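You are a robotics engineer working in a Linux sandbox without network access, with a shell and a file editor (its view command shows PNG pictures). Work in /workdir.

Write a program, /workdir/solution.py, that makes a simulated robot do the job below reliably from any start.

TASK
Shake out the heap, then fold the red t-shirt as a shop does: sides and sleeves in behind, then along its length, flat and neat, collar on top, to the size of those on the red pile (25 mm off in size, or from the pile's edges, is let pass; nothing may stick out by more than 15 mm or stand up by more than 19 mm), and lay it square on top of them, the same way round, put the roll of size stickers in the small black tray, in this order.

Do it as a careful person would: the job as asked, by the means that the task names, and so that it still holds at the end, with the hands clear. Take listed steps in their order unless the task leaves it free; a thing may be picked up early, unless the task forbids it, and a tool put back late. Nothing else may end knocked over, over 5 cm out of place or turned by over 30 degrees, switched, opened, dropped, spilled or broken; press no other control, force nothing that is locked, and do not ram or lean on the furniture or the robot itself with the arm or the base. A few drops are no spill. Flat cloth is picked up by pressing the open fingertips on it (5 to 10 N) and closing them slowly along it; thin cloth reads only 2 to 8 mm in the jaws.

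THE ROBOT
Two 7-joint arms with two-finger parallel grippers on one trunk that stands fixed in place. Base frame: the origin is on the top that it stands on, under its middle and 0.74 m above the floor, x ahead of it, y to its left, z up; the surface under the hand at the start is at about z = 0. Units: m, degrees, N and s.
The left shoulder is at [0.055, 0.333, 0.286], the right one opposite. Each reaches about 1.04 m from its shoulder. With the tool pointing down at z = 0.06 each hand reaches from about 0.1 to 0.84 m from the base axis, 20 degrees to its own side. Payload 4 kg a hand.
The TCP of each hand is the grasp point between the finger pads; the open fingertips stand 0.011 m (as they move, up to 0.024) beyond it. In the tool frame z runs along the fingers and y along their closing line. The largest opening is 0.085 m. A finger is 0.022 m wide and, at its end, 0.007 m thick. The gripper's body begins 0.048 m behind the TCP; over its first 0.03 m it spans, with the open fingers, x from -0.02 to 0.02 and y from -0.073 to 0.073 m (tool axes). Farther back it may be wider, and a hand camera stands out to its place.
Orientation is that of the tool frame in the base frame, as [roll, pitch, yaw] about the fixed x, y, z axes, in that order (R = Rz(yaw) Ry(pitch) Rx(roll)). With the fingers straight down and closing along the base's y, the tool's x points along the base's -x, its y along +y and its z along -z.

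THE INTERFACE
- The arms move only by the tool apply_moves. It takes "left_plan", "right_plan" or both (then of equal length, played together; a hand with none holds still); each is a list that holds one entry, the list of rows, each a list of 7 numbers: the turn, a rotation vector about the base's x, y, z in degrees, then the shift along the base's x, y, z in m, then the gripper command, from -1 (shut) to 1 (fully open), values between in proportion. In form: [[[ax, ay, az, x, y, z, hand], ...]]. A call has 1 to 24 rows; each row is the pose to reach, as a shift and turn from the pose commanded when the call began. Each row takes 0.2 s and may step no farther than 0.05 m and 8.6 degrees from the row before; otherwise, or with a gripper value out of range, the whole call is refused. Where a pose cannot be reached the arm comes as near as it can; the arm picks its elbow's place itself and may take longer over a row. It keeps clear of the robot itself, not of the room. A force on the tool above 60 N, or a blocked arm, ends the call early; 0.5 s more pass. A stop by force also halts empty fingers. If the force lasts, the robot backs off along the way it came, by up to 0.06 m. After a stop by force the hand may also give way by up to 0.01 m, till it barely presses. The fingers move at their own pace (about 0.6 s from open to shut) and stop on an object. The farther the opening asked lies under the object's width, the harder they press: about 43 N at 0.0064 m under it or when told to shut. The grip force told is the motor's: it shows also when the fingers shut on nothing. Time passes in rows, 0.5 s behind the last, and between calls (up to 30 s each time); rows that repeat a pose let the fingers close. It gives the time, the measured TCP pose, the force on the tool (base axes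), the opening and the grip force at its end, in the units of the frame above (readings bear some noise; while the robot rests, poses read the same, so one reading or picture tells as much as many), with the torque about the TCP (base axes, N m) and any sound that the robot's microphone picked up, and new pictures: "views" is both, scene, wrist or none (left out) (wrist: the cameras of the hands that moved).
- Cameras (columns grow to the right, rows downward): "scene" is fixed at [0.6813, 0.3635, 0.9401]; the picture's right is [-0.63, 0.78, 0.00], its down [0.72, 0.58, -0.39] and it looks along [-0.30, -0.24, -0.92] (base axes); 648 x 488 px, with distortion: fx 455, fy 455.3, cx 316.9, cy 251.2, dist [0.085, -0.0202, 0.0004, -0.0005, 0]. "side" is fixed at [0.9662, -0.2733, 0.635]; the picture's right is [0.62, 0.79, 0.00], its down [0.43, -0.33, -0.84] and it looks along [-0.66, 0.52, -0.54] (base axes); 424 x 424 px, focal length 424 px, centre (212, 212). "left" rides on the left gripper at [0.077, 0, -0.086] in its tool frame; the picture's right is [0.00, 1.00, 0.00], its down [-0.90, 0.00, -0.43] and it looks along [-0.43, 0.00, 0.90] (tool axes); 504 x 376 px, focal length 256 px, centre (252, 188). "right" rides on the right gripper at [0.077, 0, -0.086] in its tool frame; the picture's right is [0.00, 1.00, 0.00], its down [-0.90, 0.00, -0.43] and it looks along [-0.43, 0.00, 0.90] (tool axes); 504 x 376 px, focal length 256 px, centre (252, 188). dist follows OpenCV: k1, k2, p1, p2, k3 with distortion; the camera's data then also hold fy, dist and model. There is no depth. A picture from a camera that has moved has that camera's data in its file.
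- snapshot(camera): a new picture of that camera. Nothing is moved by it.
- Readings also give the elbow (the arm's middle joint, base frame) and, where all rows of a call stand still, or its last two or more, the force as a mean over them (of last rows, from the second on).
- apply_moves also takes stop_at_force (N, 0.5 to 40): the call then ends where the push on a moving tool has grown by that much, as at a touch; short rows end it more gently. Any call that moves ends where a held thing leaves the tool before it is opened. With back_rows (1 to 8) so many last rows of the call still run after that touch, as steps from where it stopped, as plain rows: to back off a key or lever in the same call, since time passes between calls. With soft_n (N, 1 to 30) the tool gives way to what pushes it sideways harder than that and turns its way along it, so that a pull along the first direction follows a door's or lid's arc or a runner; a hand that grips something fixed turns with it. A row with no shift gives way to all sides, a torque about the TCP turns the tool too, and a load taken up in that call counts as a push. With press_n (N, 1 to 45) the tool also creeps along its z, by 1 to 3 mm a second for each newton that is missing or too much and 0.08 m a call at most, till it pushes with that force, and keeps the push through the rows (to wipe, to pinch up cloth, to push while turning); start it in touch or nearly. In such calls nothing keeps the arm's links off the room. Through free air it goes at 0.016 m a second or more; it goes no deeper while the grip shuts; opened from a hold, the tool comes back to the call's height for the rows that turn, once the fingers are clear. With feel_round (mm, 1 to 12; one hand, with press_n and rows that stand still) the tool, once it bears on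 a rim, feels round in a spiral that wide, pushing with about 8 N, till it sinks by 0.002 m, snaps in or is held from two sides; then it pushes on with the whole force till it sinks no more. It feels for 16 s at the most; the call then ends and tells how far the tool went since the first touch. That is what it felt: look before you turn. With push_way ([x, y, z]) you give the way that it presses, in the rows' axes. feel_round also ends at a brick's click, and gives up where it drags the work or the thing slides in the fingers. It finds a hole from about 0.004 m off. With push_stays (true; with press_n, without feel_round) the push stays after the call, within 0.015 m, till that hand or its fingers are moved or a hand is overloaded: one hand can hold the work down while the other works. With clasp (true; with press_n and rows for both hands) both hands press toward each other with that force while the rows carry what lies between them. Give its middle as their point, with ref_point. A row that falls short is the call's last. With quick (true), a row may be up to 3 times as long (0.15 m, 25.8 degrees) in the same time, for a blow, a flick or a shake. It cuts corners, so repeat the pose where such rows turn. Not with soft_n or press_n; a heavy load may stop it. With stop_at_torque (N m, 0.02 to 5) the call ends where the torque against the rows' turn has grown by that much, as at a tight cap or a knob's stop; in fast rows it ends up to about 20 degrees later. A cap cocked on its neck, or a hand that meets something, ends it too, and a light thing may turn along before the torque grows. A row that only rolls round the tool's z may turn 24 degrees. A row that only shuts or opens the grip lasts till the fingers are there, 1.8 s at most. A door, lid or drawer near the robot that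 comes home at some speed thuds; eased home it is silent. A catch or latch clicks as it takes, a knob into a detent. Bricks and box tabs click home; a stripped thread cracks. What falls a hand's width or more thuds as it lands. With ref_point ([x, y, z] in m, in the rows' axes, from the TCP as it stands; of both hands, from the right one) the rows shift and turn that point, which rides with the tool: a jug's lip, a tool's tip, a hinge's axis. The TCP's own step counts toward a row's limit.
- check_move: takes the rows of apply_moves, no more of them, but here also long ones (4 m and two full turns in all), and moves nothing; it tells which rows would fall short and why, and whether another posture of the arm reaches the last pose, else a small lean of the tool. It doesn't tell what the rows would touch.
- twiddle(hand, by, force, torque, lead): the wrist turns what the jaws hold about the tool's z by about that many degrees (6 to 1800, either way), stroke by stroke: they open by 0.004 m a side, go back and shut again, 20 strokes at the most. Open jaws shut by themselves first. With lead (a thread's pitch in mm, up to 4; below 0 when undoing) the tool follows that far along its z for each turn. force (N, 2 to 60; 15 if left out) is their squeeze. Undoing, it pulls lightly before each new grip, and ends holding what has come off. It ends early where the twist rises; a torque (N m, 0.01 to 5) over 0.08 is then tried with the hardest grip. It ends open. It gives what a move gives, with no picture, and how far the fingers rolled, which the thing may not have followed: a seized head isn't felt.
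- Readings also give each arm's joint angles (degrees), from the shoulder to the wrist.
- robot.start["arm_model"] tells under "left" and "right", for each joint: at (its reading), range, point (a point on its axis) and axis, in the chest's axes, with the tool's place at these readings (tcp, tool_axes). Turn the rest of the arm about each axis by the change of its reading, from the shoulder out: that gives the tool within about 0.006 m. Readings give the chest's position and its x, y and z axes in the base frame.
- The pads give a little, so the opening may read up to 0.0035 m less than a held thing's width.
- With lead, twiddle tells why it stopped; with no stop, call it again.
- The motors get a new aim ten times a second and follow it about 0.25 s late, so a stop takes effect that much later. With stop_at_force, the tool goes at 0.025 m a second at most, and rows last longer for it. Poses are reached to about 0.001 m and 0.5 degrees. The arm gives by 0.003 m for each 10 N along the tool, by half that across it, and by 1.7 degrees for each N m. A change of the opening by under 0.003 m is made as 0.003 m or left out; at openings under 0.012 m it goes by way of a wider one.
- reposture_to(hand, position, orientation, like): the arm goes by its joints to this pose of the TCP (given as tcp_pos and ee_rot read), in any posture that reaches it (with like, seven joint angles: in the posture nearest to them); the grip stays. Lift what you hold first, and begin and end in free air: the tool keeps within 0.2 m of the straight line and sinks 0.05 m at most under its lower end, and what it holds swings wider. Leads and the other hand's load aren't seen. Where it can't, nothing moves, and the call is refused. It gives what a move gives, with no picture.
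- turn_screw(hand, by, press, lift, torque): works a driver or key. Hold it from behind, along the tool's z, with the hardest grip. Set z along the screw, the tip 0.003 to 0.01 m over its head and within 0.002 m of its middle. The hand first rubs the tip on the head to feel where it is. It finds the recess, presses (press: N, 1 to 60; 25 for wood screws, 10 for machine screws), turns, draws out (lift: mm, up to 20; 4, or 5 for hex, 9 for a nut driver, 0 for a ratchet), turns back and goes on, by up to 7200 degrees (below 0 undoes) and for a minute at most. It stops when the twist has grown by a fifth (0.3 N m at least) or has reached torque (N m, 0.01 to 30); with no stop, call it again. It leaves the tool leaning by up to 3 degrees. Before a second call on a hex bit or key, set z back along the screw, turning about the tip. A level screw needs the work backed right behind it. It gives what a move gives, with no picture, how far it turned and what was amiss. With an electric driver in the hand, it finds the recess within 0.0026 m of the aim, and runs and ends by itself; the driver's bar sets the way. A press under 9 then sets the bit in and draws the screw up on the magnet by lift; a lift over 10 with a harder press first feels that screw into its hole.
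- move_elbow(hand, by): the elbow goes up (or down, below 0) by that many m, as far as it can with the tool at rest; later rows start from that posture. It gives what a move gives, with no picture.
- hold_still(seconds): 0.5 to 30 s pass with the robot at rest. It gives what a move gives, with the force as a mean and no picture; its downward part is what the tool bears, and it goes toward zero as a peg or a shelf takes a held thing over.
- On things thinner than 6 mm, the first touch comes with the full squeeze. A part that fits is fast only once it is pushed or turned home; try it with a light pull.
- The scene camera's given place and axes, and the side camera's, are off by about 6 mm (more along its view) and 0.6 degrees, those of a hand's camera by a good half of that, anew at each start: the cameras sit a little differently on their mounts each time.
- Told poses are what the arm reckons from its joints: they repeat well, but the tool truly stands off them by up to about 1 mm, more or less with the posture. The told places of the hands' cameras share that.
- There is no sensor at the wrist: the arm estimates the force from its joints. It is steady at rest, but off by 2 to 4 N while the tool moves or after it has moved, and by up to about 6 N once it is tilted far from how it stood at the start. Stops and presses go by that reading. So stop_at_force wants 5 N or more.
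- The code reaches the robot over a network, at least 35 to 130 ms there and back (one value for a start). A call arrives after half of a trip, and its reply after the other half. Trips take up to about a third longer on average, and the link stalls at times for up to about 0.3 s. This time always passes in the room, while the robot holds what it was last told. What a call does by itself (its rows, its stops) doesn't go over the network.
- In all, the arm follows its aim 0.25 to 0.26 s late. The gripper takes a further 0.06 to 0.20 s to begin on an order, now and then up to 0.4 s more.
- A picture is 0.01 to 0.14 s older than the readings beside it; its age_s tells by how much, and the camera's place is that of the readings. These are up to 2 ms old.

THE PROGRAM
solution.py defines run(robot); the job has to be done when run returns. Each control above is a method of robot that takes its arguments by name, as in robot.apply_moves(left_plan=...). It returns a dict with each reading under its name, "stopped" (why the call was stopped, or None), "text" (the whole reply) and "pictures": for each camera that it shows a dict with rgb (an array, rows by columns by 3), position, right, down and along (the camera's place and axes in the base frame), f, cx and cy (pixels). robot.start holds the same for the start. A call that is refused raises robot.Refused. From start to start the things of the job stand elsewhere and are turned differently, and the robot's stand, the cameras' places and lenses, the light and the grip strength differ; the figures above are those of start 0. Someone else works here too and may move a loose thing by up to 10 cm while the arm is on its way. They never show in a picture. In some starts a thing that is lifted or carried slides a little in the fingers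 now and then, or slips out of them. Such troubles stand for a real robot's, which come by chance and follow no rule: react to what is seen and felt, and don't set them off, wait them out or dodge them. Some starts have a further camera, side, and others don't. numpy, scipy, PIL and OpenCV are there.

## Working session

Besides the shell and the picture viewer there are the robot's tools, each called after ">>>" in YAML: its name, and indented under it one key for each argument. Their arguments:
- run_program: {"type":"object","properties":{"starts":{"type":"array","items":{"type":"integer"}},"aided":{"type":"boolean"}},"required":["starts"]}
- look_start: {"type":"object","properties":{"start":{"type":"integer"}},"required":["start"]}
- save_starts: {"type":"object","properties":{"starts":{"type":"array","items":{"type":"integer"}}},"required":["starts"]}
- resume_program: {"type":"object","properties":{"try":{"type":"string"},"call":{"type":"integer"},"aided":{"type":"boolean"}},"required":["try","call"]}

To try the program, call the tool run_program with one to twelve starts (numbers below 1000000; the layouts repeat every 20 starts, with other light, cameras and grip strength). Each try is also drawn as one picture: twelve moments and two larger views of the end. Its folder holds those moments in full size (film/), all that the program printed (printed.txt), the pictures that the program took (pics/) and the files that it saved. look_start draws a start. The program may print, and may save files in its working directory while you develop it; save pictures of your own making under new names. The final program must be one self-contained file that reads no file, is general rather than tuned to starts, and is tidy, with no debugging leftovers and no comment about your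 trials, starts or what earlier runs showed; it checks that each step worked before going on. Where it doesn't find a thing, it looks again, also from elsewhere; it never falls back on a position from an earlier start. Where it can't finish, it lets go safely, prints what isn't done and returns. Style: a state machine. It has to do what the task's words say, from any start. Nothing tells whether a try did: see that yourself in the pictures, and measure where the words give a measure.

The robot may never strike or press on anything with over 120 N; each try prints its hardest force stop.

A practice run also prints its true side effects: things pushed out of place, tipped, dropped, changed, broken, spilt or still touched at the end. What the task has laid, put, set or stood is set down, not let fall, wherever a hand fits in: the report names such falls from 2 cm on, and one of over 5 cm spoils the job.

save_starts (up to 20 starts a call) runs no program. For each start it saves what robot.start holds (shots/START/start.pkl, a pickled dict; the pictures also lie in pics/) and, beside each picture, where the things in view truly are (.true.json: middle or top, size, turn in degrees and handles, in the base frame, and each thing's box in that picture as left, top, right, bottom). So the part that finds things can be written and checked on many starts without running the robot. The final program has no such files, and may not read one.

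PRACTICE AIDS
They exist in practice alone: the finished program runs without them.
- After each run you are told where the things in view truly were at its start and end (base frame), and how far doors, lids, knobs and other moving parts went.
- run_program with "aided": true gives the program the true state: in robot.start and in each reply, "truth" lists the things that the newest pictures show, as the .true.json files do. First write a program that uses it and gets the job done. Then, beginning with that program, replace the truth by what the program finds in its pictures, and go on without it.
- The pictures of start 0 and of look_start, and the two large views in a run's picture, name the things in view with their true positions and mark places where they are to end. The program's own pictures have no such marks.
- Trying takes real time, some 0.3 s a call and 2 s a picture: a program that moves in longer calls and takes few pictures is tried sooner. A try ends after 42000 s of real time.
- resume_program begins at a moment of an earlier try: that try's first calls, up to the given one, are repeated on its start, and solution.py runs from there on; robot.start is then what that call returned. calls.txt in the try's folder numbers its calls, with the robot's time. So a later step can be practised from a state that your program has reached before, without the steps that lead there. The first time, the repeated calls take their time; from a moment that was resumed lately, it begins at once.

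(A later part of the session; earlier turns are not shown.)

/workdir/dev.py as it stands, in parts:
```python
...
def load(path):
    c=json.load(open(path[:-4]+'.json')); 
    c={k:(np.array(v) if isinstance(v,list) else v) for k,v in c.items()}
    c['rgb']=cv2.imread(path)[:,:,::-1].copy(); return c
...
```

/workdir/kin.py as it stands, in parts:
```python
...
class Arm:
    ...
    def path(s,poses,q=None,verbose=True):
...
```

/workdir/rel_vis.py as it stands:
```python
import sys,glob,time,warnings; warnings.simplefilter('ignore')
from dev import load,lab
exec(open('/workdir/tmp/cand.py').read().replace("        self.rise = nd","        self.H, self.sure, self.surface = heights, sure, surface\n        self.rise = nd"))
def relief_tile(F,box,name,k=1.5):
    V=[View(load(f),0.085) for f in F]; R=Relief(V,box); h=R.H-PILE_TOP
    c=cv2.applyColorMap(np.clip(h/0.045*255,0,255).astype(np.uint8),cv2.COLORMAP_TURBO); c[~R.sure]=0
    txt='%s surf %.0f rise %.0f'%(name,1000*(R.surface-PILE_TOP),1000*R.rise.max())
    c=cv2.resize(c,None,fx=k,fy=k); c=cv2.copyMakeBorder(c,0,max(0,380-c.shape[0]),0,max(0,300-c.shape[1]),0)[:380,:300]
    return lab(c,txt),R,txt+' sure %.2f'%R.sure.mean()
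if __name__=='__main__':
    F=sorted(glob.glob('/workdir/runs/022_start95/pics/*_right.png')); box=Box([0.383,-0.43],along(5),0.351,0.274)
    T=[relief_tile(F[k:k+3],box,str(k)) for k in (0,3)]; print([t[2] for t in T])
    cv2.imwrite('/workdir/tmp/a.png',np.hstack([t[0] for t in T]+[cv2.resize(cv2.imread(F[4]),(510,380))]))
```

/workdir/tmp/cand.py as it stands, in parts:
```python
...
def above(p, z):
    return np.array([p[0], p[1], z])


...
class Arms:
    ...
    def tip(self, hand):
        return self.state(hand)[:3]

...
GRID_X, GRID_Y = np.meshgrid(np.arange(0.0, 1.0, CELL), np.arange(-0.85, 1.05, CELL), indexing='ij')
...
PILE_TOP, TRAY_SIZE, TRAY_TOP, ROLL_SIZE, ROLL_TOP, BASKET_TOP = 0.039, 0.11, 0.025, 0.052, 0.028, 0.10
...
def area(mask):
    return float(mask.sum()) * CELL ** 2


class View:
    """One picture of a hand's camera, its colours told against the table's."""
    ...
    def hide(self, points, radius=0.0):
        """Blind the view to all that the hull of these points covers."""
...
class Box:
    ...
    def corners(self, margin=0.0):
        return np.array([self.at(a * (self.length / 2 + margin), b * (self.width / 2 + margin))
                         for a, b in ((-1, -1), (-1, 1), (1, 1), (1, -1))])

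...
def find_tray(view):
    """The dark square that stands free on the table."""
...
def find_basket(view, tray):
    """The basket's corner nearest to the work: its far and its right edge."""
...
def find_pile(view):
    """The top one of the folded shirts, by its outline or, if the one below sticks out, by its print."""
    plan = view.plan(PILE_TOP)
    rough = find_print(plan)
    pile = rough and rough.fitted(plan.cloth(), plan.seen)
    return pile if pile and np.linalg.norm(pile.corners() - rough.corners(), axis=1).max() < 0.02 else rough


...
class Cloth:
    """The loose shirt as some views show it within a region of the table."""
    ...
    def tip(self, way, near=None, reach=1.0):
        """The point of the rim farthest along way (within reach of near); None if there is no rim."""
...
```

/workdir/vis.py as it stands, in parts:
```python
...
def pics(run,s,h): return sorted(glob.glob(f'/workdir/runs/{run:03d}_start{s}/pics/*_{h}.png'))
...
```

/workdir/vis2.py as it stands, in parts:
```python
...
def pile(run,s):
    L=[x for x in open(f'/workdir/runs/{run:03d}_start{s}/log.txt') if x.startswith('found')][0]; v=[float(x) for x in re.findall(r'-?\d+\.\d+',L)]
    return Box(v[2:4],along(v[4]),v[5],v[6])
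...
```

View /workdir/tmp/a.png

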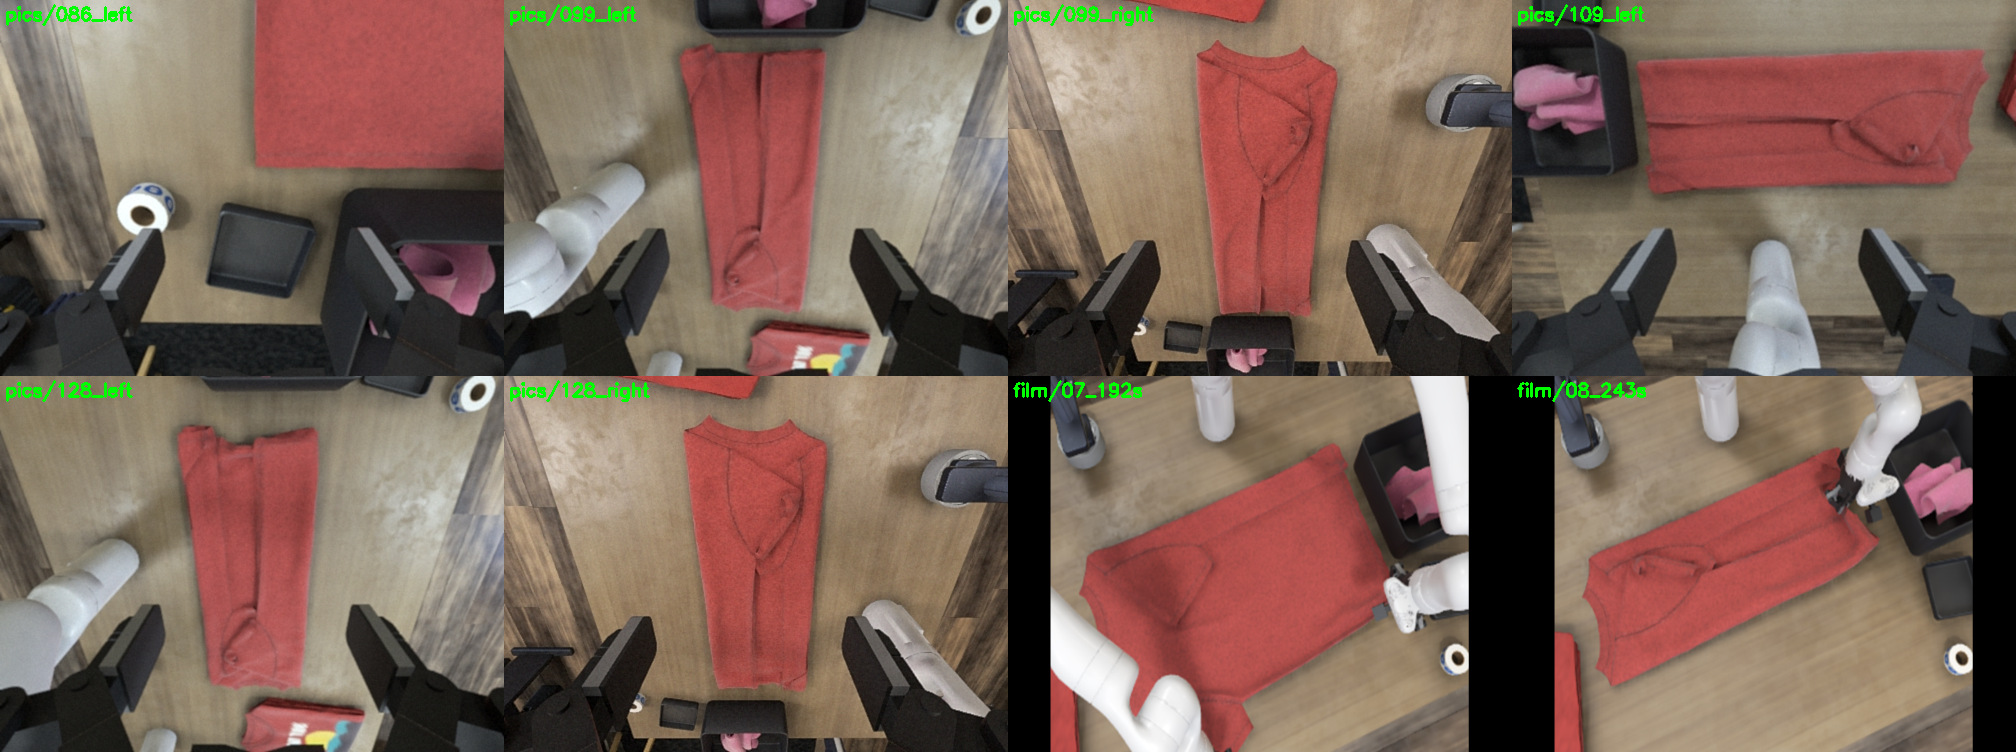

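```bash
cd /workdir; python vis7.py 25
```

```text
120 pile 0.348x0.272 stack 0.341x0.279 beyond collar/foot/sides mm [-4.  1.  9.  5.] print off mm [ 7. 14.] turn 2.9 ink 0.0196 spill 0.0000
121 pile 0.347x0.272 stack 0.349x0.273 beyond collar/foot/sides mm [ 2.  4.  8. -0.] print off mm [-5. 19.] turn -1.5 ink 0.0197 spill 0.0000
122 pile 0.347x0.272 stack 0.351x0.269 beyond collar/foot/sides mm [7. 2. 2. 1.] print off mm [-11.  24.] turn 1.7 ink 0.0185 spill 0.0000
127 pile 0.355x0.276 stack 0.351x0.291 beyond collar/foot/sides mm [ 7. -1. 11.  9.] print off mm [-9. 17.] turn 3.0 ink 0.0202 spill 0.0000
128 pile 0.347x0.273 stack 0.353x0.276 beyond collar/foot/sides mm [ 3.  7. -1.  9.] print off mm [-11.  17.] turn 3.0 ink 0.0183 spill 0.0000
131 pile 0.355x0.278 stack 0.359x0.278 beyond collar/foot/sides mm [-2. 15. -4.  8.] print off mm [-6. 22.] turn 4.2 ink 0.0187 spill 0.0000
133 pile 0.353x0.274 stack 0.354x0.269 beyond collar/foot/sides mm [12. -2. 13. -0.] print off mm [-14.  17.] turn 4.5 ink 0.0192 spill 0.0000
134 pile 0.346x0.272 stack 0.348x0.274 beyond collar/foot/sides mm [-0.  7.  1.  7.] print off mm [ 2. 23.] turn 4.3 ink 0.0185 spill 0.0000
135 pile 0.346x0.272 stack 0.347x0.278 beyond collar/foot/sides mm [11. -5. -3. 16.] print off mm [-14.  32.] turn 1.5 ink 0.0178 spill 0.0000
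136 pile 0.351x0.274 stack 0.352x0.280 beyond collar/foot/sides mm [-2.  7.  5.  8.] print off mm [-7. 26.] turn 2.7 ink 0.0183 spill 0.0000
137 pile 0.345x0.270 stack 0.342x0.266 beyond collar/foot/sides mm [ 2. -3.  6. -3.] print off mm [-12.   8.] turn -1.6 ink 0.0181 spill 0.0000
139 pile 0.350x0.274 stack 0.349x0.289 beyond collar/foot/sides mm [ 9. -3.  8. 13.] print off mm [-16.  12.] turn 0.2 ink 0.0184 spill 0.0000
```

View /workdir/tmp/a.png

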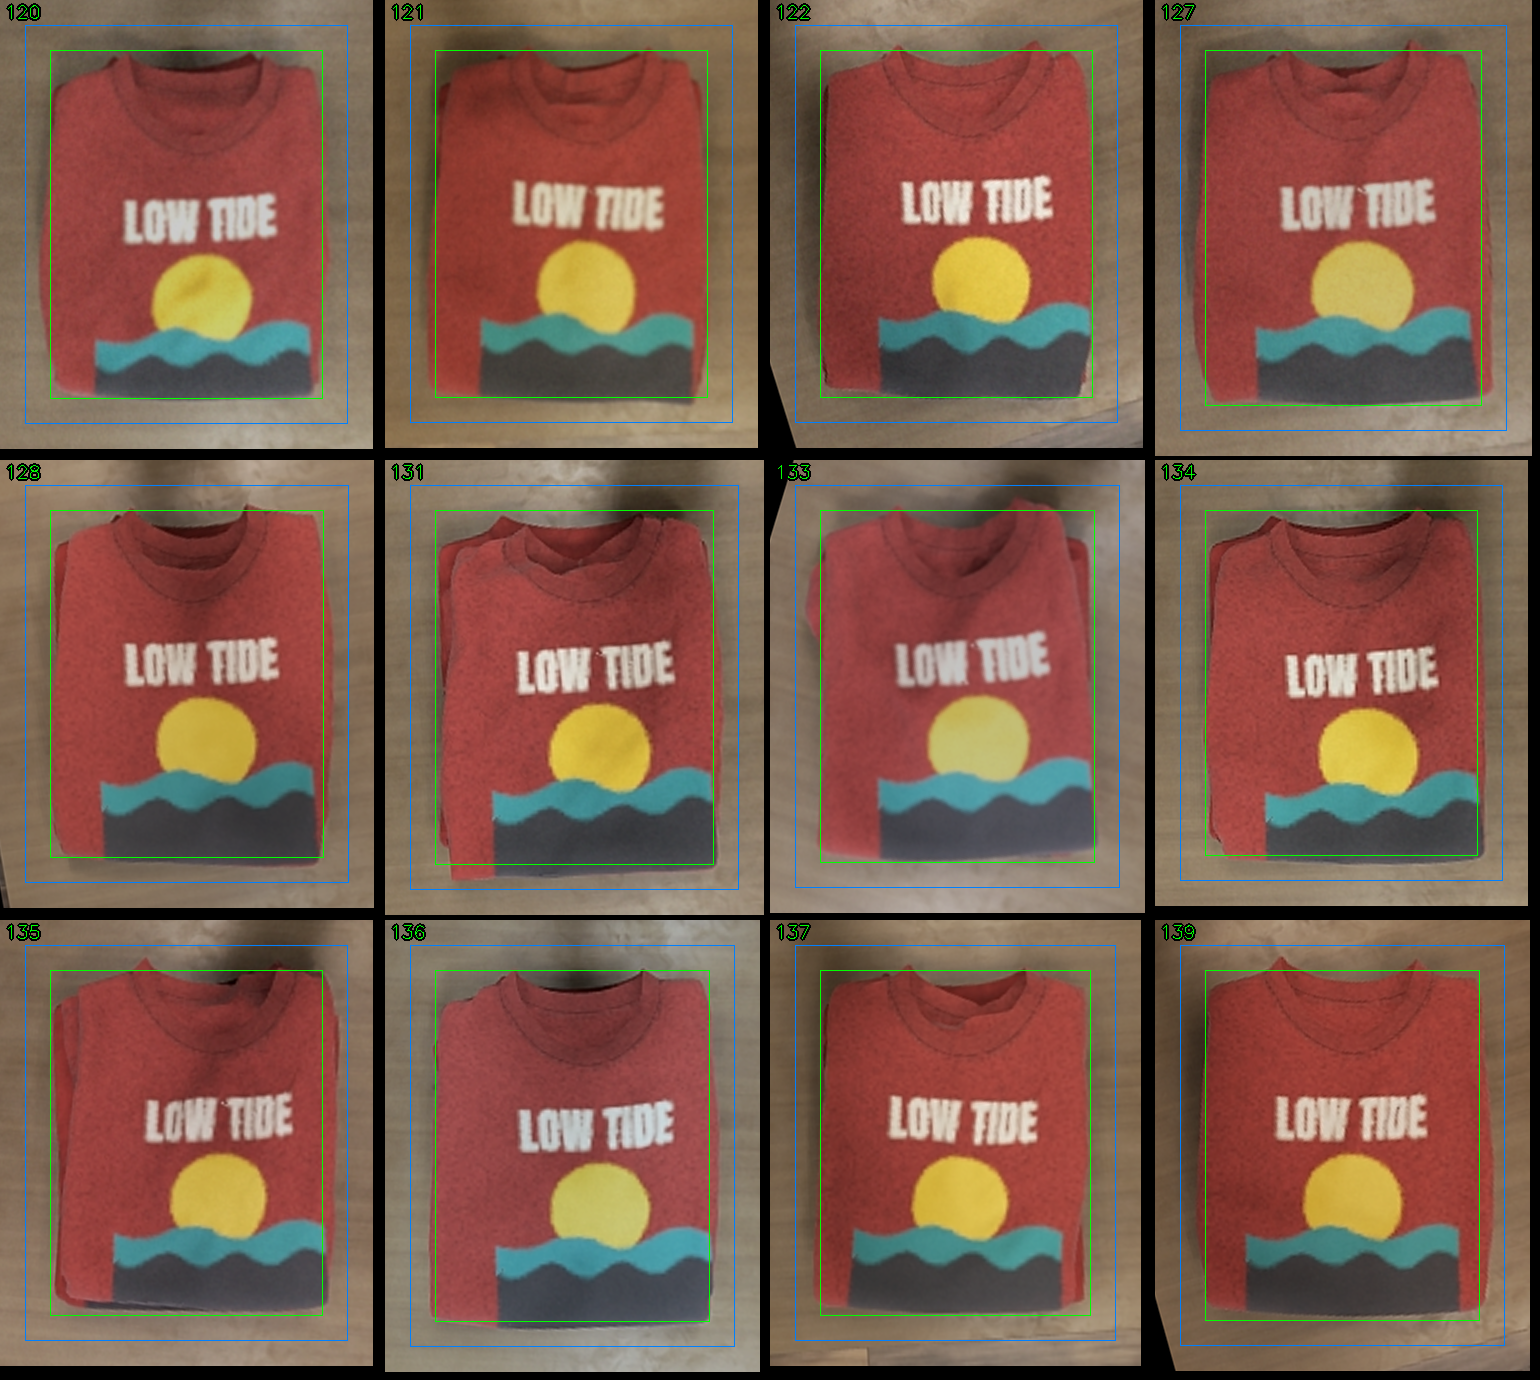

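```bash
cd /workdir; cat rel_run.py; python rel_run.py 25 120 121 122 127 128 131 133 134 135 136 137 139
```

```text
import os
"""relief maps of every scan in a run"""
from rel_vis import *
def scans(run,s):
    R=sorted(glob.glob(f'/workdir/runs/{run:03d}_start{s}/pics/*_right.png')); box=find_pile(View(load(R[2]),0.085))
    import json
    pos=[np.array(json.load(open(f[:-4]+'.json'))['position']) for f in R]
    hit=lambda p,d: abs(p[2]-0.41)<0.01 and np.linalg.norm(p[:2]-box.at(d,0))<0.03
    return box,[R[i:i+3] for i in range(len(R)-2) if all(hit(pos[i+j],d) for j,d in enumerate((-0.1,0,0.1)))]
if __name__=='__main__':
    run=int(sys.argv[1]); T=[]
    for s in map(int,sys.argv[2:]):
        box,S=scans(run,s)
        for k,F in enumerate(S):
            im,R,txt=relief_tile(F,box,f'{s}.{k}'); print(txt,[os.path.basename(f)[:3] for f in F],[np.round(box.local(p),3).tolist() for p in R.bumps(0.011)]); T.append(im)
    T+=[T[0]*0]*(-len(T)%6); cv2.imwrite('/workdir/tmp/a.png',np.vstack([np.hstack(T[i:i+6]) for i in range(0,len(T),6)]))
120.0 surf 18 rise 12 sure 0.50 ['166', '168', '169'] [[0.093, -0.124], [0.057, 0.123]]
120.1 surf 18 rise 12 sure 0.49 ['176', '177', '178'] [[0.143, -0.116]]
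120.2 surf 18 rise 10 sure 0.50 ['182', '183', '184'] []
121.0 surf 18 rise 8 sure 0.49 ['165', '167', '168'] []
122.0 surf 12 rise 18 sure 0.46 ['164', '166', '167'] [[0.008, 0.115], [-0.023, 0.099], [-0.073, 0.106], [0.052, 0.126], [0.076, -0.082], [-0.067, 0.072]]
122.1 surf 12 rise 20 sure 0.49 ['179', '180', '181'] [[-0.019, 0.105], [0.013, 0.121], [-0.067, 0.106], [0.049, 0.124], [-0.103, 0.105]]
122.2 surf 12 rise 20 sure 0.47 ['191', '193', '194'] [[-0.017, 0.112], [-0.052, 0.106], [0.016, 0.124], [0.052, 0.127], [-0.088, 0.106], [0.004, 0.055], [0.064, -0.091]]
122.3 surf 14 rise 12 sure 0.48 ['358', '360', '361'] [[0.14, -0.115]]
122.4 surf 14 rise 10 sure 0.49 ['365', '366', '367'] []
127.0 surf 26 rise 10 sure 0.47 ['186', '189', '190'] []
128.0 surf 18 rise 6 sure 0.50 ['161', '162', '163'] []
131.0 surf 28 rise 12 sure 0.47 ['180', '183', '184'] [[0.038, 0.088], [-0.072, -0.109]]
131.1 surf 30 rise 8 sure 0.48 ['190', '192', '193'] []
133.0 surf 24 rise 14 sure 0.43 ['333', '334', '335'] [[-0.048, -0.108], [-0.083, -0.116], [-0.014, -0.114]]
133.1 surf 24 rise 14 sure 0.45 ['341', '344', '345'] [[-0.066, -0.11], [-0.101, -0.116]]
133.2 surf 24 rise 12 sure 0.46 ['350', '352', '353'] [[-0.048, -0.111]]
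134.0 surf 18 rise 10 sure 0.52 ['221', '223', '224'] []
135.0 surf 18 rise 10 sure 0.48 ['158', '161', '162'] []
136.0 surf 20 rise 12 sure 0.50 ['161', '163', '164'] [[0.011, 0.057]]
136.1 surf 20 rise 10 sure 0.51 ['168', '170', '171'] []
137.0 surf 12 rise 10 sure 0.48 ['163', '165', '166'] []
139.0 surf 20 rise 8 sure 0.52 ['156', '158', '159'] []
```

```bash
cd /workdir; for s in 133 120 122; do echo == $s; ls runs/025_start$s/pics | grep png | sed 's/.png//' | tr '\n' ' '; echo; done
```

```text
== 133
000_left 000_right 000_scene 000_side 005_left 005_right 006_left 006_right 010_left 012_left 013_left 021_left 028_left 028_right 031_left 031_right 032_left 032_right 036_right 046_left 048_left 061_right 064_right 075_left 086_left 086_right 089_left 089_right 102_left 102_right 119_left 120_left 121_left 126_left 126_right 129_left 129_right 130_left 130_right 131_left 131_right 134_right 144_left 144_right 145_left 145_right 150_right 158_left 160_left 171_right 179_left 179_right 182_right 190_left 193_left 204_right 208_left 208_right 212_right 220_left 222_left 232_right 233_right 243_left 254_left 254_right 256_left 256_right 268_left 268_right 286_left 286_right 290_left 290_right 333_right 334_right 335_right 341_right 344_right 345_right 350_right 352_right 353_right 354_right 356_left 362_left 363_left 364_left 370_left 
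== 120
000_left 000_right 000_scene 000_side 005_left 005_right 006_left 006_right 010_left 012_left 020_left 027_left 027_right 030_left 030_right 031_left 031_right 036_right 045_left 047_left 059_right 062_right 073_left 084_left 084_right 087_left 087_right 100_left 100_right 116_left 116_right 121_left 121_right 166_right 168_right 169_right 176_right 177_right 178_right 182_right 183_right 184_right 185_right 188_left 193_left 194_left 195_left 202_left 203_left 209_left 
== 122
000_left 000_right 000_scene 000_side 005_left 005_right 006_left 006_right 009_left 010_left 018_left 026_left 026_right 028_left 028_right 030_left 030_right 034_right 044_left 046_left 058_right 060_right 071_left 088_left 088_right 091_left 091_right 104_left 104_right 112_left 112_right 116_left 116_right 164_right 166_right 167_right 179_right 180_right 181_right 191_right 193_right 194_right 218_left 222_left 230_right 232_right 242_right 246_left 246_right 250_right 258_left 260_left 270_right 271_right 281_left 291_left 291_right 293_left 293_right 305_left 305_right 311_left 311_right 315_left 315_right 358_right 360_right 361_right 365_right 366_right 367_right 368_right 370_left 376_left 377_left 378_left 383_left 384_left 385_left 393_left 
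```

View /workdir/tmp/a.png

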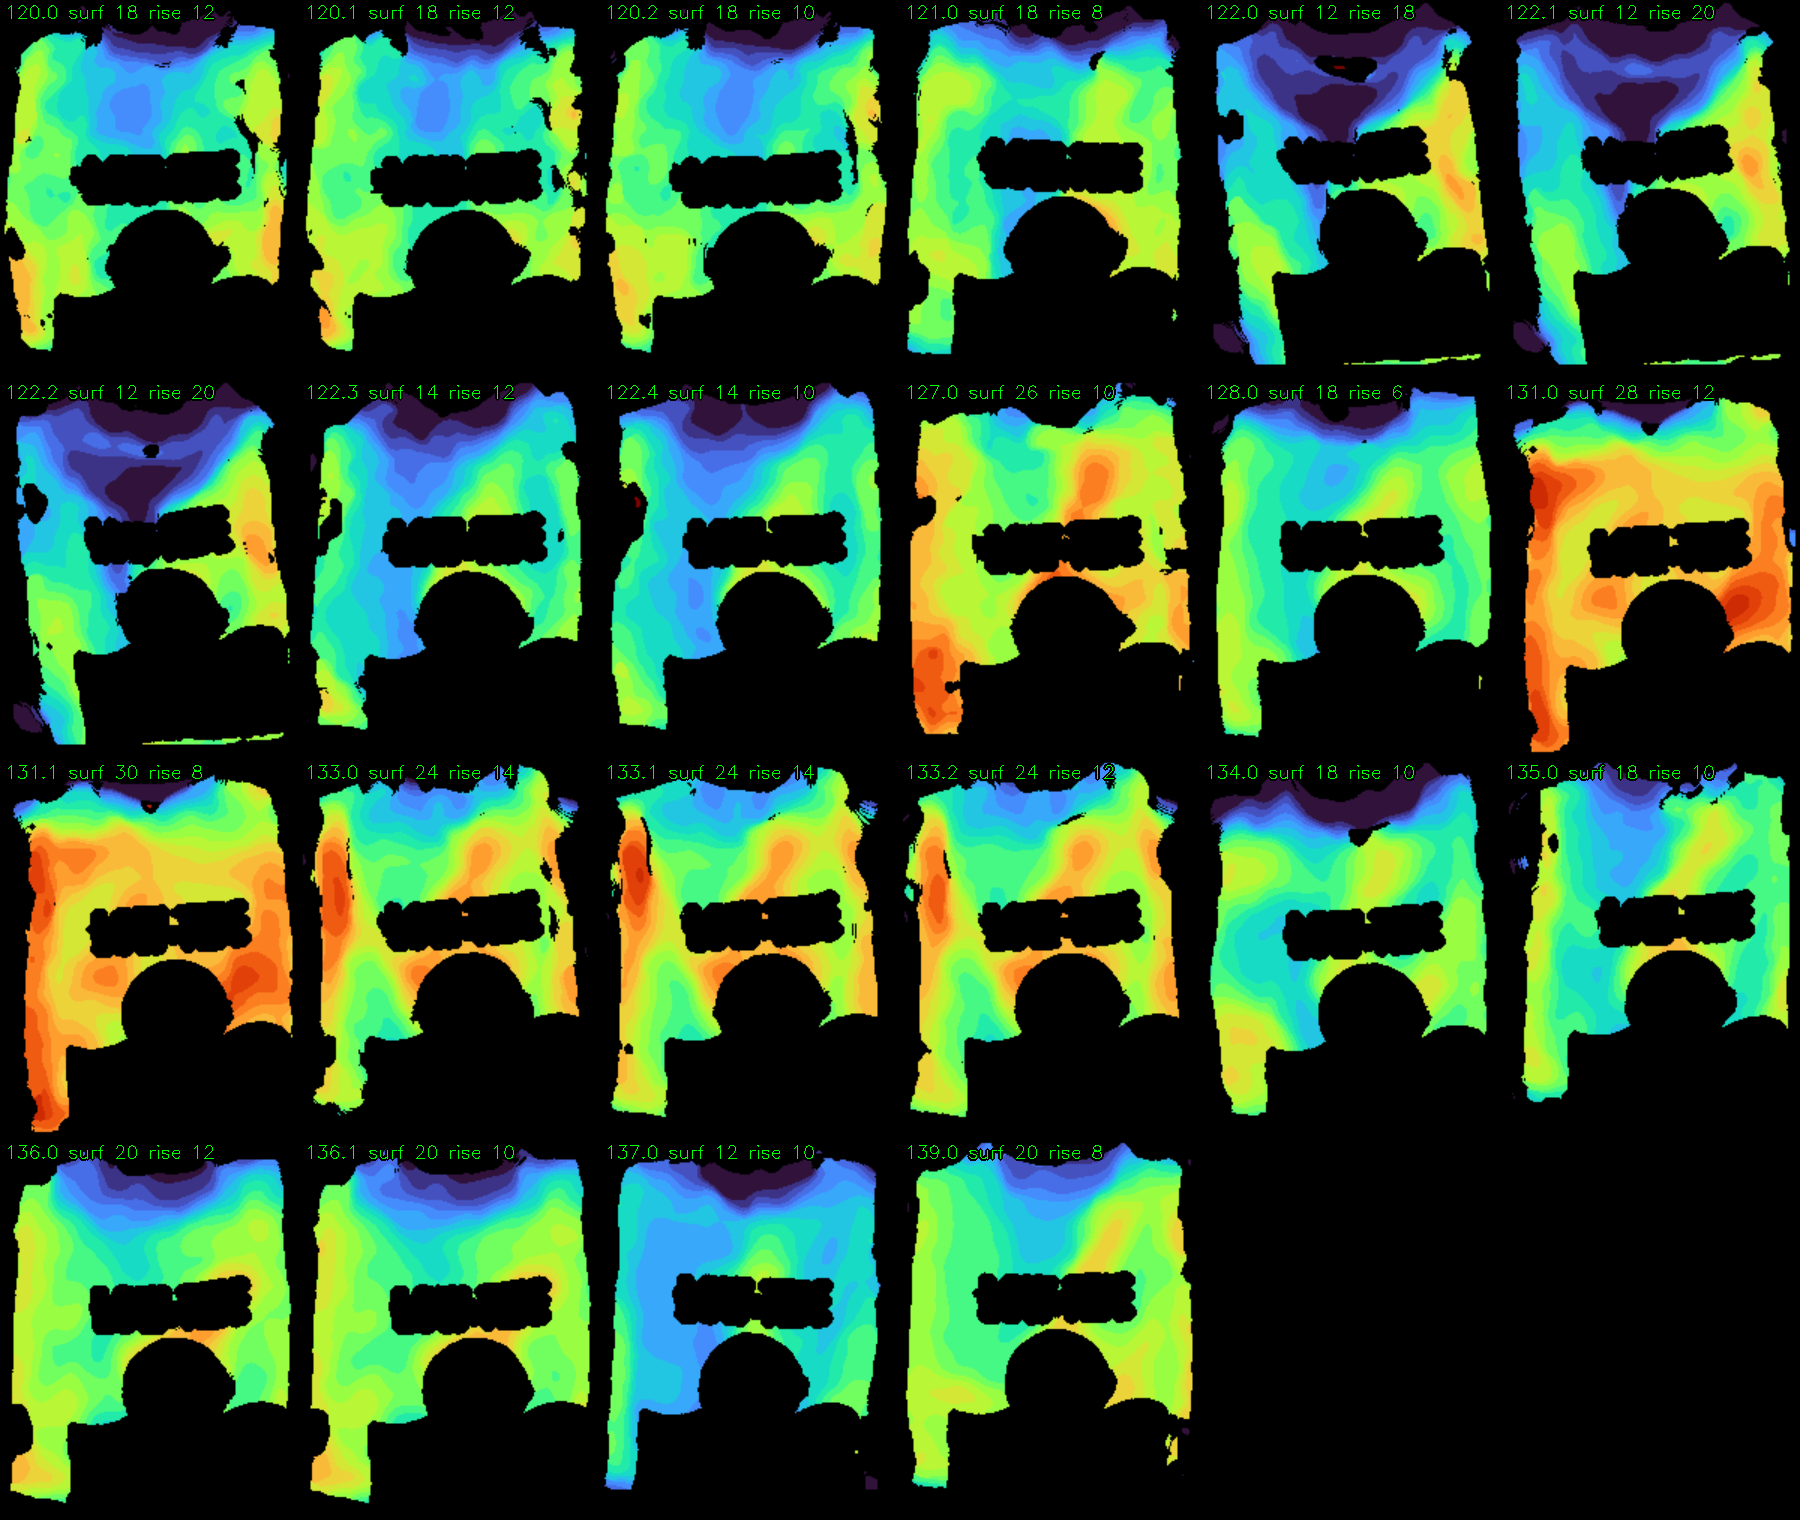

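```bash
cd /workdir; python - <<'E'
import cv2,numpy as np,json
n=['133/102_left','133/102_right','133/119_left','133/126_left','120/194_left','120/195_left','120/202_left','120/203_left','122/377_left','122/378_left','122/383_left','122/384_left']
f=lambda k:'runs/025_start%s/pics/%s'%tuple(k.split('/'))
ims=[cv2.putText(cv2.resize(cv2.imread(f(k)+'.png'),(504,376)),k,(5,20),0,.6,(0,255,0),2) for k in n]
cv2.imwrite('tmp/b.png',np.vstack([np.hstack(ims[i:i+4]) for i in (0,4,8)]))
for k in n: print(k, json.load(open(f(k)+'.json'))['position'])
E
```

```text
133/102_left [0.341, 0.4691, 0.5306]
133/102_right [0.355, -0.1644, 0.5309]
133/119_left [0.5179, -0.3949, 0.2783]
133/126_left [0.5168, -0.3948, 0.2822]
120/194_left [0.6882, 0.5409, 0.3294]
120/195_left [0.7896, 0.566, 0.195]
120/202_left [0.6883, 0.5427, 0.33]
120/203_left [0.789, 0.5911, 0.1945]
122/377_left [0.6924, 0.6472, 0.3292]
122/378_left [0.7817, 0.681, 0.2027]
122/383_left [0.5931, 0.5476, 0.3292]
122/384_left [0.6624, 0.6183, 0.3306]
```

View /workdir/tmp/b.png

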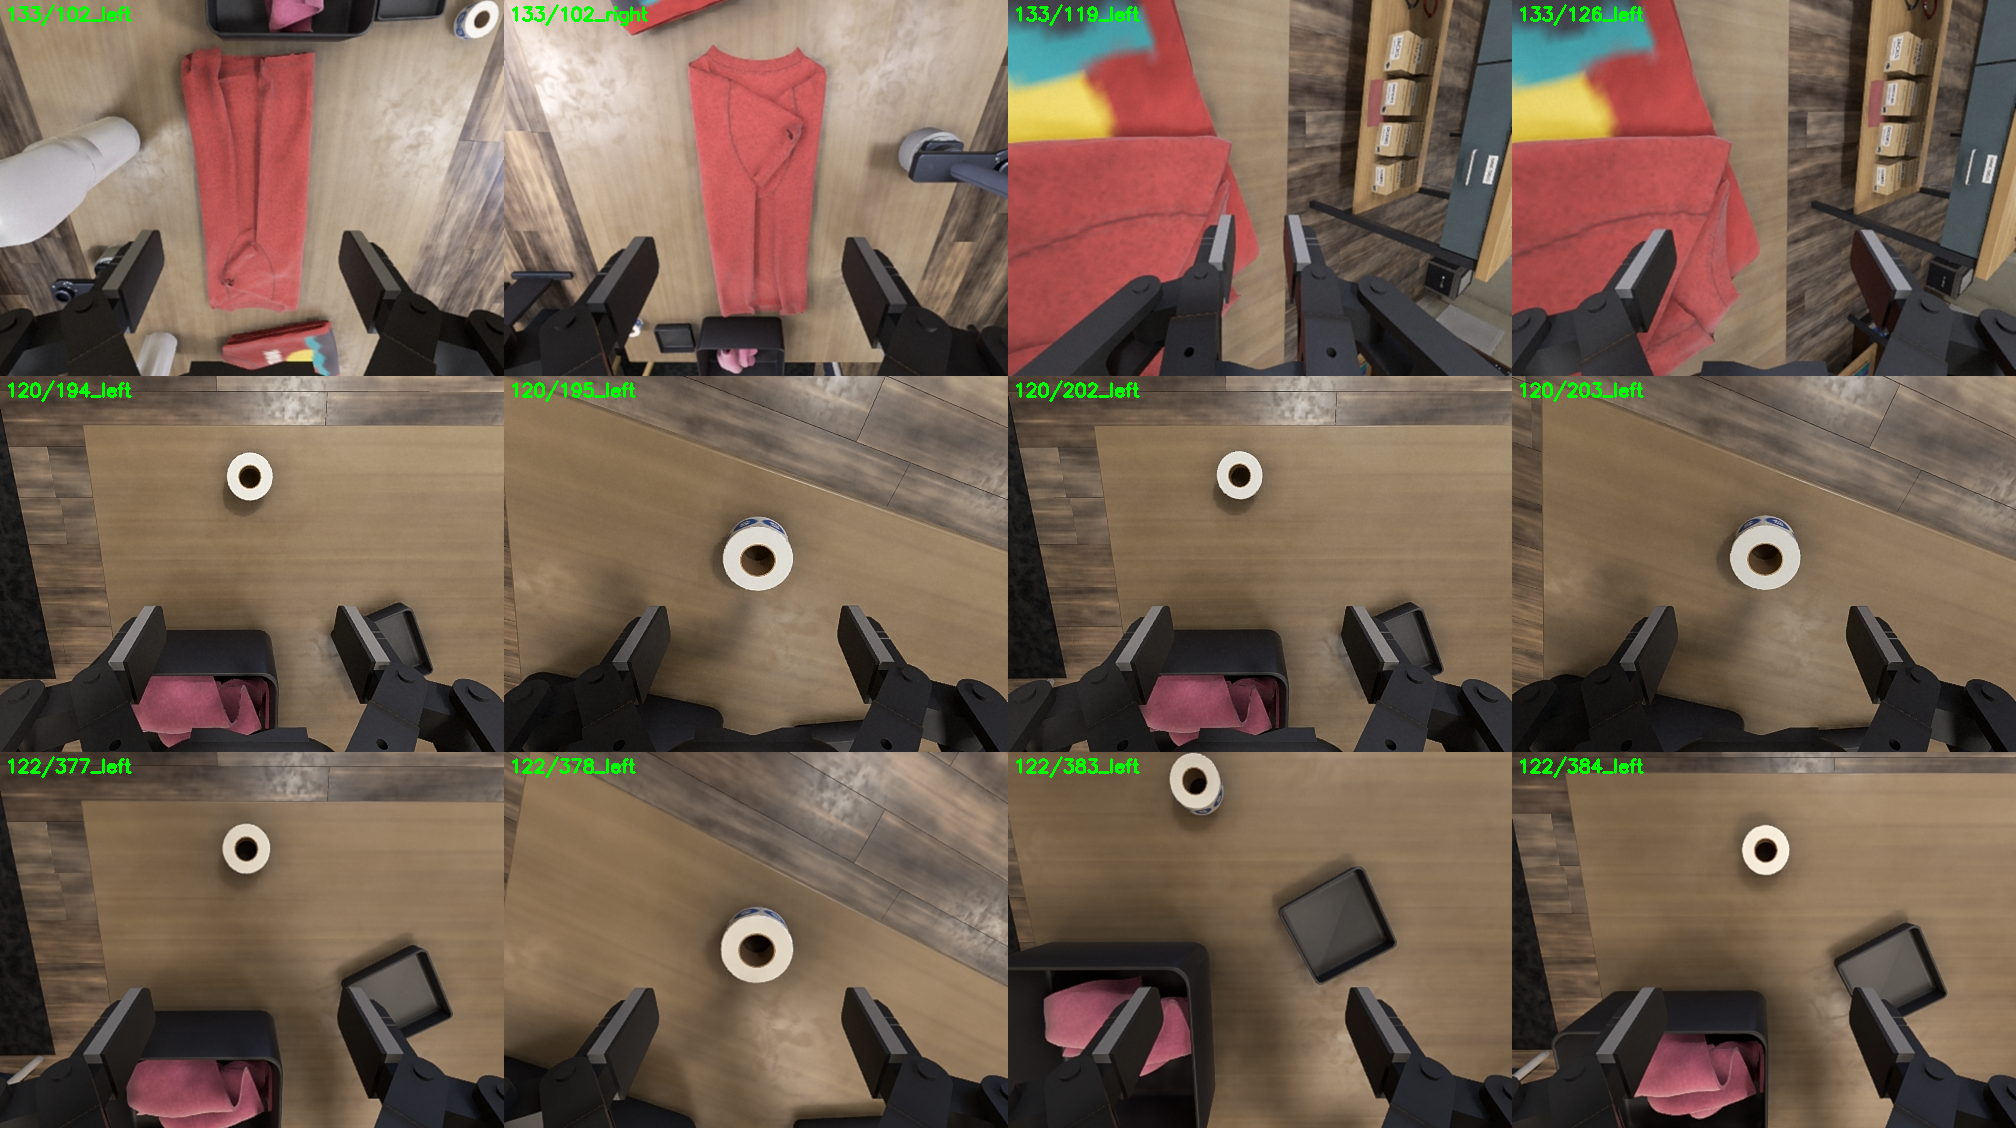

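```bash
cd /workdir; grep -n "def find_basket" -A14 solution.py; grep -rh "room" runs/*/printed.txt | awk '{print $NF}' | sort -g | head -12 | tr '\n' ' '; echo; grep -rh "draw back" runs/*/printed.txt | head; cat mock.py
```

```text
462:def find_basket(view, tray):
463-    """The basket's corner nearest to the work: its far and its right edge."""
464-    plan = view.plan(BASKET_TOP)
465-    solid = filled(morph(morph(plan.dark | plan.red, cv2.MORPH_CLOSE, 0.005), cv2.MORPH_OPEN, 0.005))
466-    beyond = (GRID_Y > tray.middle[1] - 0.05) & (GRID_X > 0.15) & (GRID_X < tray.middle[0] + 0.2)
467-    rim = view.shadow([above(p, TRAY_TOP) for p in tray.corners(0.015)], BASKET_TOP)
468-    parts = blobs(solid & beyond & ~polygon(rim), 0.01)
469-    if not parts:
470-        return None
471-    points = GRID[parts[0]]
472-    right = np.percentile(points[:, 1], 0.5)
473-    return np.array([np.percentile(points[points[:, 1] < right + 0.08, 0], 99.5), right])
474-
475-
476-def find_table_edge(view):

"""Kinematic robot + cartoon pictures: the shirt is drawn where the program expects it."""
import sys,warnings; sys.path.insert(0,'/workdir'); warnings.simplefilter('ignore')
from fake import *
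import cv2, solution as P
from solution import along,normal,Box,above
OFF={10:(0,0),17:(0,.1),19:(0,.1),2:(0,.1),0:(0,0),3:(0,0),1:(0,.1),9:(0,.1),4:(-.1,-.1),14:(-.1,-.1),5:(0,.2),11:(-.05,-.05),15:(-.05,-.05),12:(-.1,0),18:(-.1,0),6:(0,0)}
PILE={10:(.486,-.401,0),17:(.536,-.311,-3),19:(.536,-.311,-3),2:(.536,-.311,-3),0:(.486,-.401,0),1:(.536,-.311,-3),3:(.481,-.4,11),4:(.342,-.465,4),5:(.521,-.22,2),6:(.468,-.411,-10),9:(.539,-.297,15),11:(.385,-.465,-5),12:(.409,-.453,2),14:(.366,-.446,-2),15:(.384,-.437,4),18:(.353,-.446,5)}
RED=(175,55,55); circ=lambda c,r:[np.array(c)+r*along(a) for a in range(0,360,15)]
def sym(h): return h+[(d,-e) for d,e in h[::-1]]
def shirt(f,half,z,front):
    out=[([f.at(*p) for p in half],z,RED)]
    if front:
        R=lambda a,b,w:[f.at(d,e) for d,e in((a,-w),(a,w),(b,w),(b,-w))]
        out+=[(R(.155,.19,.08),z,(235,235,235)),(circ(f.at(.25,0),.05),z,(240,215,60)),(R(.29,.32,.105),z,(60,160,170)),(R(.32,.35,.105),z,(70,70,82))]
    return out
class Mock(Fake):
    def __init__(s,n):
        super().__init__(n); T={t['name']:t for t in s.truth}; s.o=np.array(OFF[n]); s.n=n; s.att=None
        s.obj={'roll':np.array(T['roll of size stickers']['centre'][:2]),'tray':np.array(T['small black tray']['centre'][:2])}; s.ty=T['small black tray']['yaw']; s.heap=np.array(T['red t-shirt']['centre'][:2]); s.tip=np.array(T['red t-shirt']['own_corners'][2][:2])
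    def scene(s):
        F={}; f=sys._getframe()
        while f: F.setdefault(f.f_code.co_name,f.f_locals); f=f.f_back
        x,y,a=PILE[s.n]; w=along(a); L=[]; job=F['run'].get('job')
        short=lambda d:sym(P.NECK+[(.03,.138),(d,.138)]); full=P.NECK+[P.SEAM,P.CUFF_TOP,P.CUFF_LOW,P.ARMPIT,P.HEM]
        if {'fold_near','fold_far'}&set(F) and not 'over' in F.get('fold_far',{}): s.fr=job.frame
        if 'shake' in F:
            if 'end' in F['shake']: t=F['shake']['top'][:2]; k=np.array([1,np.sign(F['shake']['draw'])*-1]); t=t+k*[0,-.3*(s.__dict__.get('tangle',0)>0)]; L+=[([t,t+k*[.06,-.12],t+k*[.03,-.3],t+k*[-.08,-.3],t+k*[-.06,-.1]],0,RED)]
        elif 'take_shoulder' in F: L+=shirt(job.frame,sym(full)[:11]+[(P.HEM[0],-P.HEM[1])][:0] if 0 else [p for p in sym(full) if p not in(P.HEM,P.ARMPIT,P.CUFF_LOW)],0,1)
        elif 'fold_near' in F or 'fold_far' in F or ('gather' in F and hasattr(s,'fr')):
            if hasattr(s,'fr'): L+=shirt(s.fr,short(.672)[:6]+sym(full)[9:],0,0)
        elif 'fold_length' in F or 'draw_back' in F: L+=shirt(Box(s.fr.at(-F.get('fold_length',{}).get('drag',0)*('begin' in F.get('fold_length',{})),0),s.fr.way,0,0),short(.672),0,0)
        elif 'stack' in F: L+=shirt(Box(job.packet.at(-.176,0),job.packet.way,0,0),short(.352),.01,1)
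        elif not({'flatten','inspect','return_tray','stow_roll','spread','check_roll'}&set(F)): d=P.unit(s.tip-s.heap); L+=[(circ(s.heap,.1),0,RED),([s.tip,s.heap+.06*normal(d),s.heap-.06*normal(d)],0,RED)]
        L+=shirt(Box(np.array([x,y])-.176*w,w,0,0),short(.352),.039,1)
        L+=[(Box(s.obj['tray'],along(s.ty),.11,.11).corners(),.022,(45,45,48)),(circ(s.obj['roll'],.026),.028,(240,240,240)),(circ(s.obj['roll'],.012),.028,(50,40,30))]
        return L+[(Box(s.o+[.395,.62],along(0),.22,.24).corners(),.1,(35,35,38))]
    def picture(s,h):
        x,R,_,_=s.arm[h].fk(s.q[h]); o=x+R@[.077,0,-.086]; A=np.array([[0,1,0],[-.9024,0,-.431],[-.431,0,.9024]])@R.T
        v,u=np.indices((376,504)); d=np.dstack([(u-252)/256,(v-188)/256,u*0+1])@A; G=o+d*(-o[2]/np.minimum(d[...,2:],-1e-3))
        im=np.where((G[...,:1]<.78+s.o[0]),(160,130,95),(100,90,80)).astype(np.uint8).copy()
        for pts,z,c in s.scene():
            pts=np.array(pts); pts=np.vstack([np.linspace(a,b,8) for a,b in zip(pts,np.roll(pts,-1,0))]); q=(np.c_[pts,np.full(len(pts),z)]-o)@A.T; q=q[q[:,2]>.02]
            if len(q)>2: cv2.fillPoly(im,[np.round((q[:,:2]/q[:,2:]*256+[252,188])*8).astype(np.int32)],c,cv2.LINE_AA,3)
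        return dict(rgb=im,position=o,right=A[0],down=A[1],along=A[2],f=256,cx=252,cy=188)
    def rep(s):
        d=super().rep()
        for h,a in s.arm.items(): d[h+'_elbow']=a.fk(s.q[h])[2][3].tolist()
        d['left_gripper_force']=20; d['truth']=[]; d['pictures']={}
        return d
    def apply_moves(s,views=None,**kw):
        tcp=lambda:s.arm['left'].fk(s.q['left'])[0]; a=tcp(); s.t+=5*('press_n' in kw); d=super().apply_moves(**kw); b=tcp()
        if s.att and s.w['left']>(.055 if s.att=='roll' else .01): s.att=None
        elif s.att: s.obj[s.att]=s.obj[s.att]+(b-a)[:2]
        elif b[2]<.04 and 'press_n' not in kw:
            if .04<s.w['left']<.05 and np.linalg.norm(b[:2]-s.obj['roll'])<.02: s.att='roll'
            elif s.w['left']<.007 and np.linalg.norm(b[:2]-s.obj['tray'])<.07: s.att='tray'
        if views: d['pictures']={h:s.picture(h) for h in s.arm if views=='both' or kw.get(h+'_plan')}; s.last=d['pictures']
        return d
if __name__=='__main__':
    import builtins,os
    for n in map(int,sys.argv[1:]):
        m=Mock(n); print('start',n); P.VARIANT.clear(); P.DEFAULT={'late':0}; P.VARIANTS={}; P.DEFAULT=eval(os.environ.get('V',"{'late':0}")); m.tangle=P.DEFAULT.get('tangle',0); P.LOG=open(f'/workdir/tmp/mock{n}.log','w')
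        P.log=lambda *a,o=P.log:(o(*a),a[0]=='==' and (getattr(m,'worst',(9,))[0]<0.02 and print(m.worst,end=''),setattr(m,'worst',(9,)),print(' '+a[1][:3]+a[1][-2:],end='')))
        P.run(m); print('\ntime',round(m.t),'calls',m.ncall,{k:np.round(v,3) for k,v in m.obj.items()}); P.log=P.log.__kwdefaults__['o']
        for h,p in m.last.items(): cv2.imwrite(f'/workdir/tmp/mock_{h}.png',p['rgb'][:,:,::-1])
```

```bash
cd /workdir; ls runs/016_start*/ -d | head -3; ls $(ls -d runs/016_start* | head -1); grep -rh --include=*.txt " room " runs | awk '{print $NF}' | sort -g | head -12 | tr '\n' ' '; echo; grep -rh --include=*.txt "draw back" runs | head; grep -rh --include=*.txt "found" runs/01[3-6]* | head -5; grep -rh --include=*.txt "edge grips" runs/01[4-6]* | head -8
cat > tmp/moved.py <<'E'
import sys; sys.path.insert(0,'/workdir')
from vis import *
import json
for run,s in ((25,127),(23,105),(23,112)):
    L=pics(run,s,'left'); R=pics(run,s,'right')
    v=View(load(L[2]),0.085); tray=find_tray(v); basket=find_basket(v,tray); pile=find_pile(View(load(R[2]),0.085))
    print(run,s,'basket',basket.round(3))
    for f in L:
        p=np.array(json.load(open(f[:-4]+'.json'))['position'])
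        if int(f[-12:-9])>80 and 0.52<p[2]<0.56:
            v=View(load(f),0.085); v.hide([above(c,z) for c in pile.corners(0.008) for z in (0,PILE_TOP)])
            c=Cloth([v],(GRID_X>0.125)&(GRID_Y<basket[1]+0.01))
            if len(c.rim): print('  ',f[-12:],p.round(2),'hem y',c.tip([0,1]).round(3),'area',round(area(c.mask),3))
E
python tmp/moved.py
```

```text
runs/016_start43/
runs/016_start44/
runs/016_start46/
calls.txt
film.png
log.txt
printed.txt
solution.py
states.txt

draw back [0.328, 0.308] [0.363, 0.463]
found [0.524, 0.439] [0.532, -0.31] -2.341 0.347 0.271 [0.515, 0.6] 0.78
found [0.504, 0.345] [0.478, -0.395] 11.141 0.351 0.274 [0.512, 0.502] 0.775
found [0.376, 0.254] [0.335, -0.46] 4.92 0.348 0.274 [0.41, 0.407] 0.675
found [0.528, 0.556] [0.519, -0.21] 0.651 0.343 0.269 [0.518, 0.71] 0.778
found [0.494, 0.362] [0.47, -0.405] -9.529 0.353 0.275 [0.512, 0.502] 0.778
edge grips ('left', [0.375, 0.357], 90, [9.0, 0.0]) 0.056
edge grips ('left', [0.564, 0.378], 91, [-10.0, -0.0]) 0.048
edge grips ('left', [0.427, -0.263], 180, [-5.0, -0.0]) ('right', [0.23, -0.251], -180, [-12.0, -0.0]) 0.043
edge grips ('left', [0.427, -0.259], 180, [2.0, 5.0]) ('right', [0.23, -0.247], -180, [-14.0, 5.0]) 0.051
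edge grips ('left', [0.447, 0.149], 90, [-13.0, 0.0]) ('right', [0.202, 0.149], -265, [12.0, 9.0]) 0.055
edge grips ('left', [0.443, 0.149], 90, [-18.0, 0.0]) 0.063
edge grips ('left', [0.38, 0.629], 90, [9.0, 0.0]) 0.056
edge grips ('left', [0.563, 0.665], 92, [-10.0, -0.0]) 0.048
25 127 basket [0.52 0.6 ]
   082_left.png [0.46 0.57 0.53] hem y [0.273 0.602] area 0.258
   099_left.png [0.36 0.57 0.53] hem y [0.273 0.602] area 0.171
   109_left.png [0.36 0.34 0.55] hem y [0.274 0.595] area 0.176
   128_left.png [0.36 0.57 0.53] hem y [0.276 0.594] area 0.171
   141_left.png [0.35 0.07 0.55] hem y [0.409 0.263] area 0.093
23 105 basket [0.512 0.707]
   081_left.png [0.45 0.64 0.53] hem y [0.272 0.671] area 0.259
   097_left.png [0.36 0.64 0.53] hem y [0.275 0.671] area 0.17
   110_left.png [0.35 0.11 0.55] hem y [0.444 0.304] area 0.085
   282_left.png [0.51 0.57 0.52] hem y [0.386 0.661] area 0.205
   291_left.png [0.45 0.64 0.53] hem y [0.225 0.671] area 0.263
   305_left.png [0.34 0.62 0.53] hem y [0.228 0.671] area 0.165
   314_left.png [0.34 0.39 0.55] hem y [0.222 0.663] area 0.166
   321_left.png [0.34 0.62 0.53] hem y [0.225 0.662] area 0.166
   333_left.png [0.35 0.11 0.55] hem y [0.43  0.311] area 0.088
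23 112 basket [0.41  0.502]
   084_left.png [0.43 0.41 0.53] hem y [0.225 0.449] area 0.256
   094_left.png [0.4  0.41 0.53] hem y [0.23  0.444] area 0.254
   108_left.png [0.32 0.41 0.53] hem y [0.232 0.447] area 0.169
   124_left.png [0.32 0.18 0.55] hem y [0.238 0.456] area 0.173
   132_left.png [0.32 0.41 0.53] hem y [0.239 0.446] area 0.171
   149_left.png [0.32 0.05 0.55] hem y [0.378 0.259] area 0.092
```

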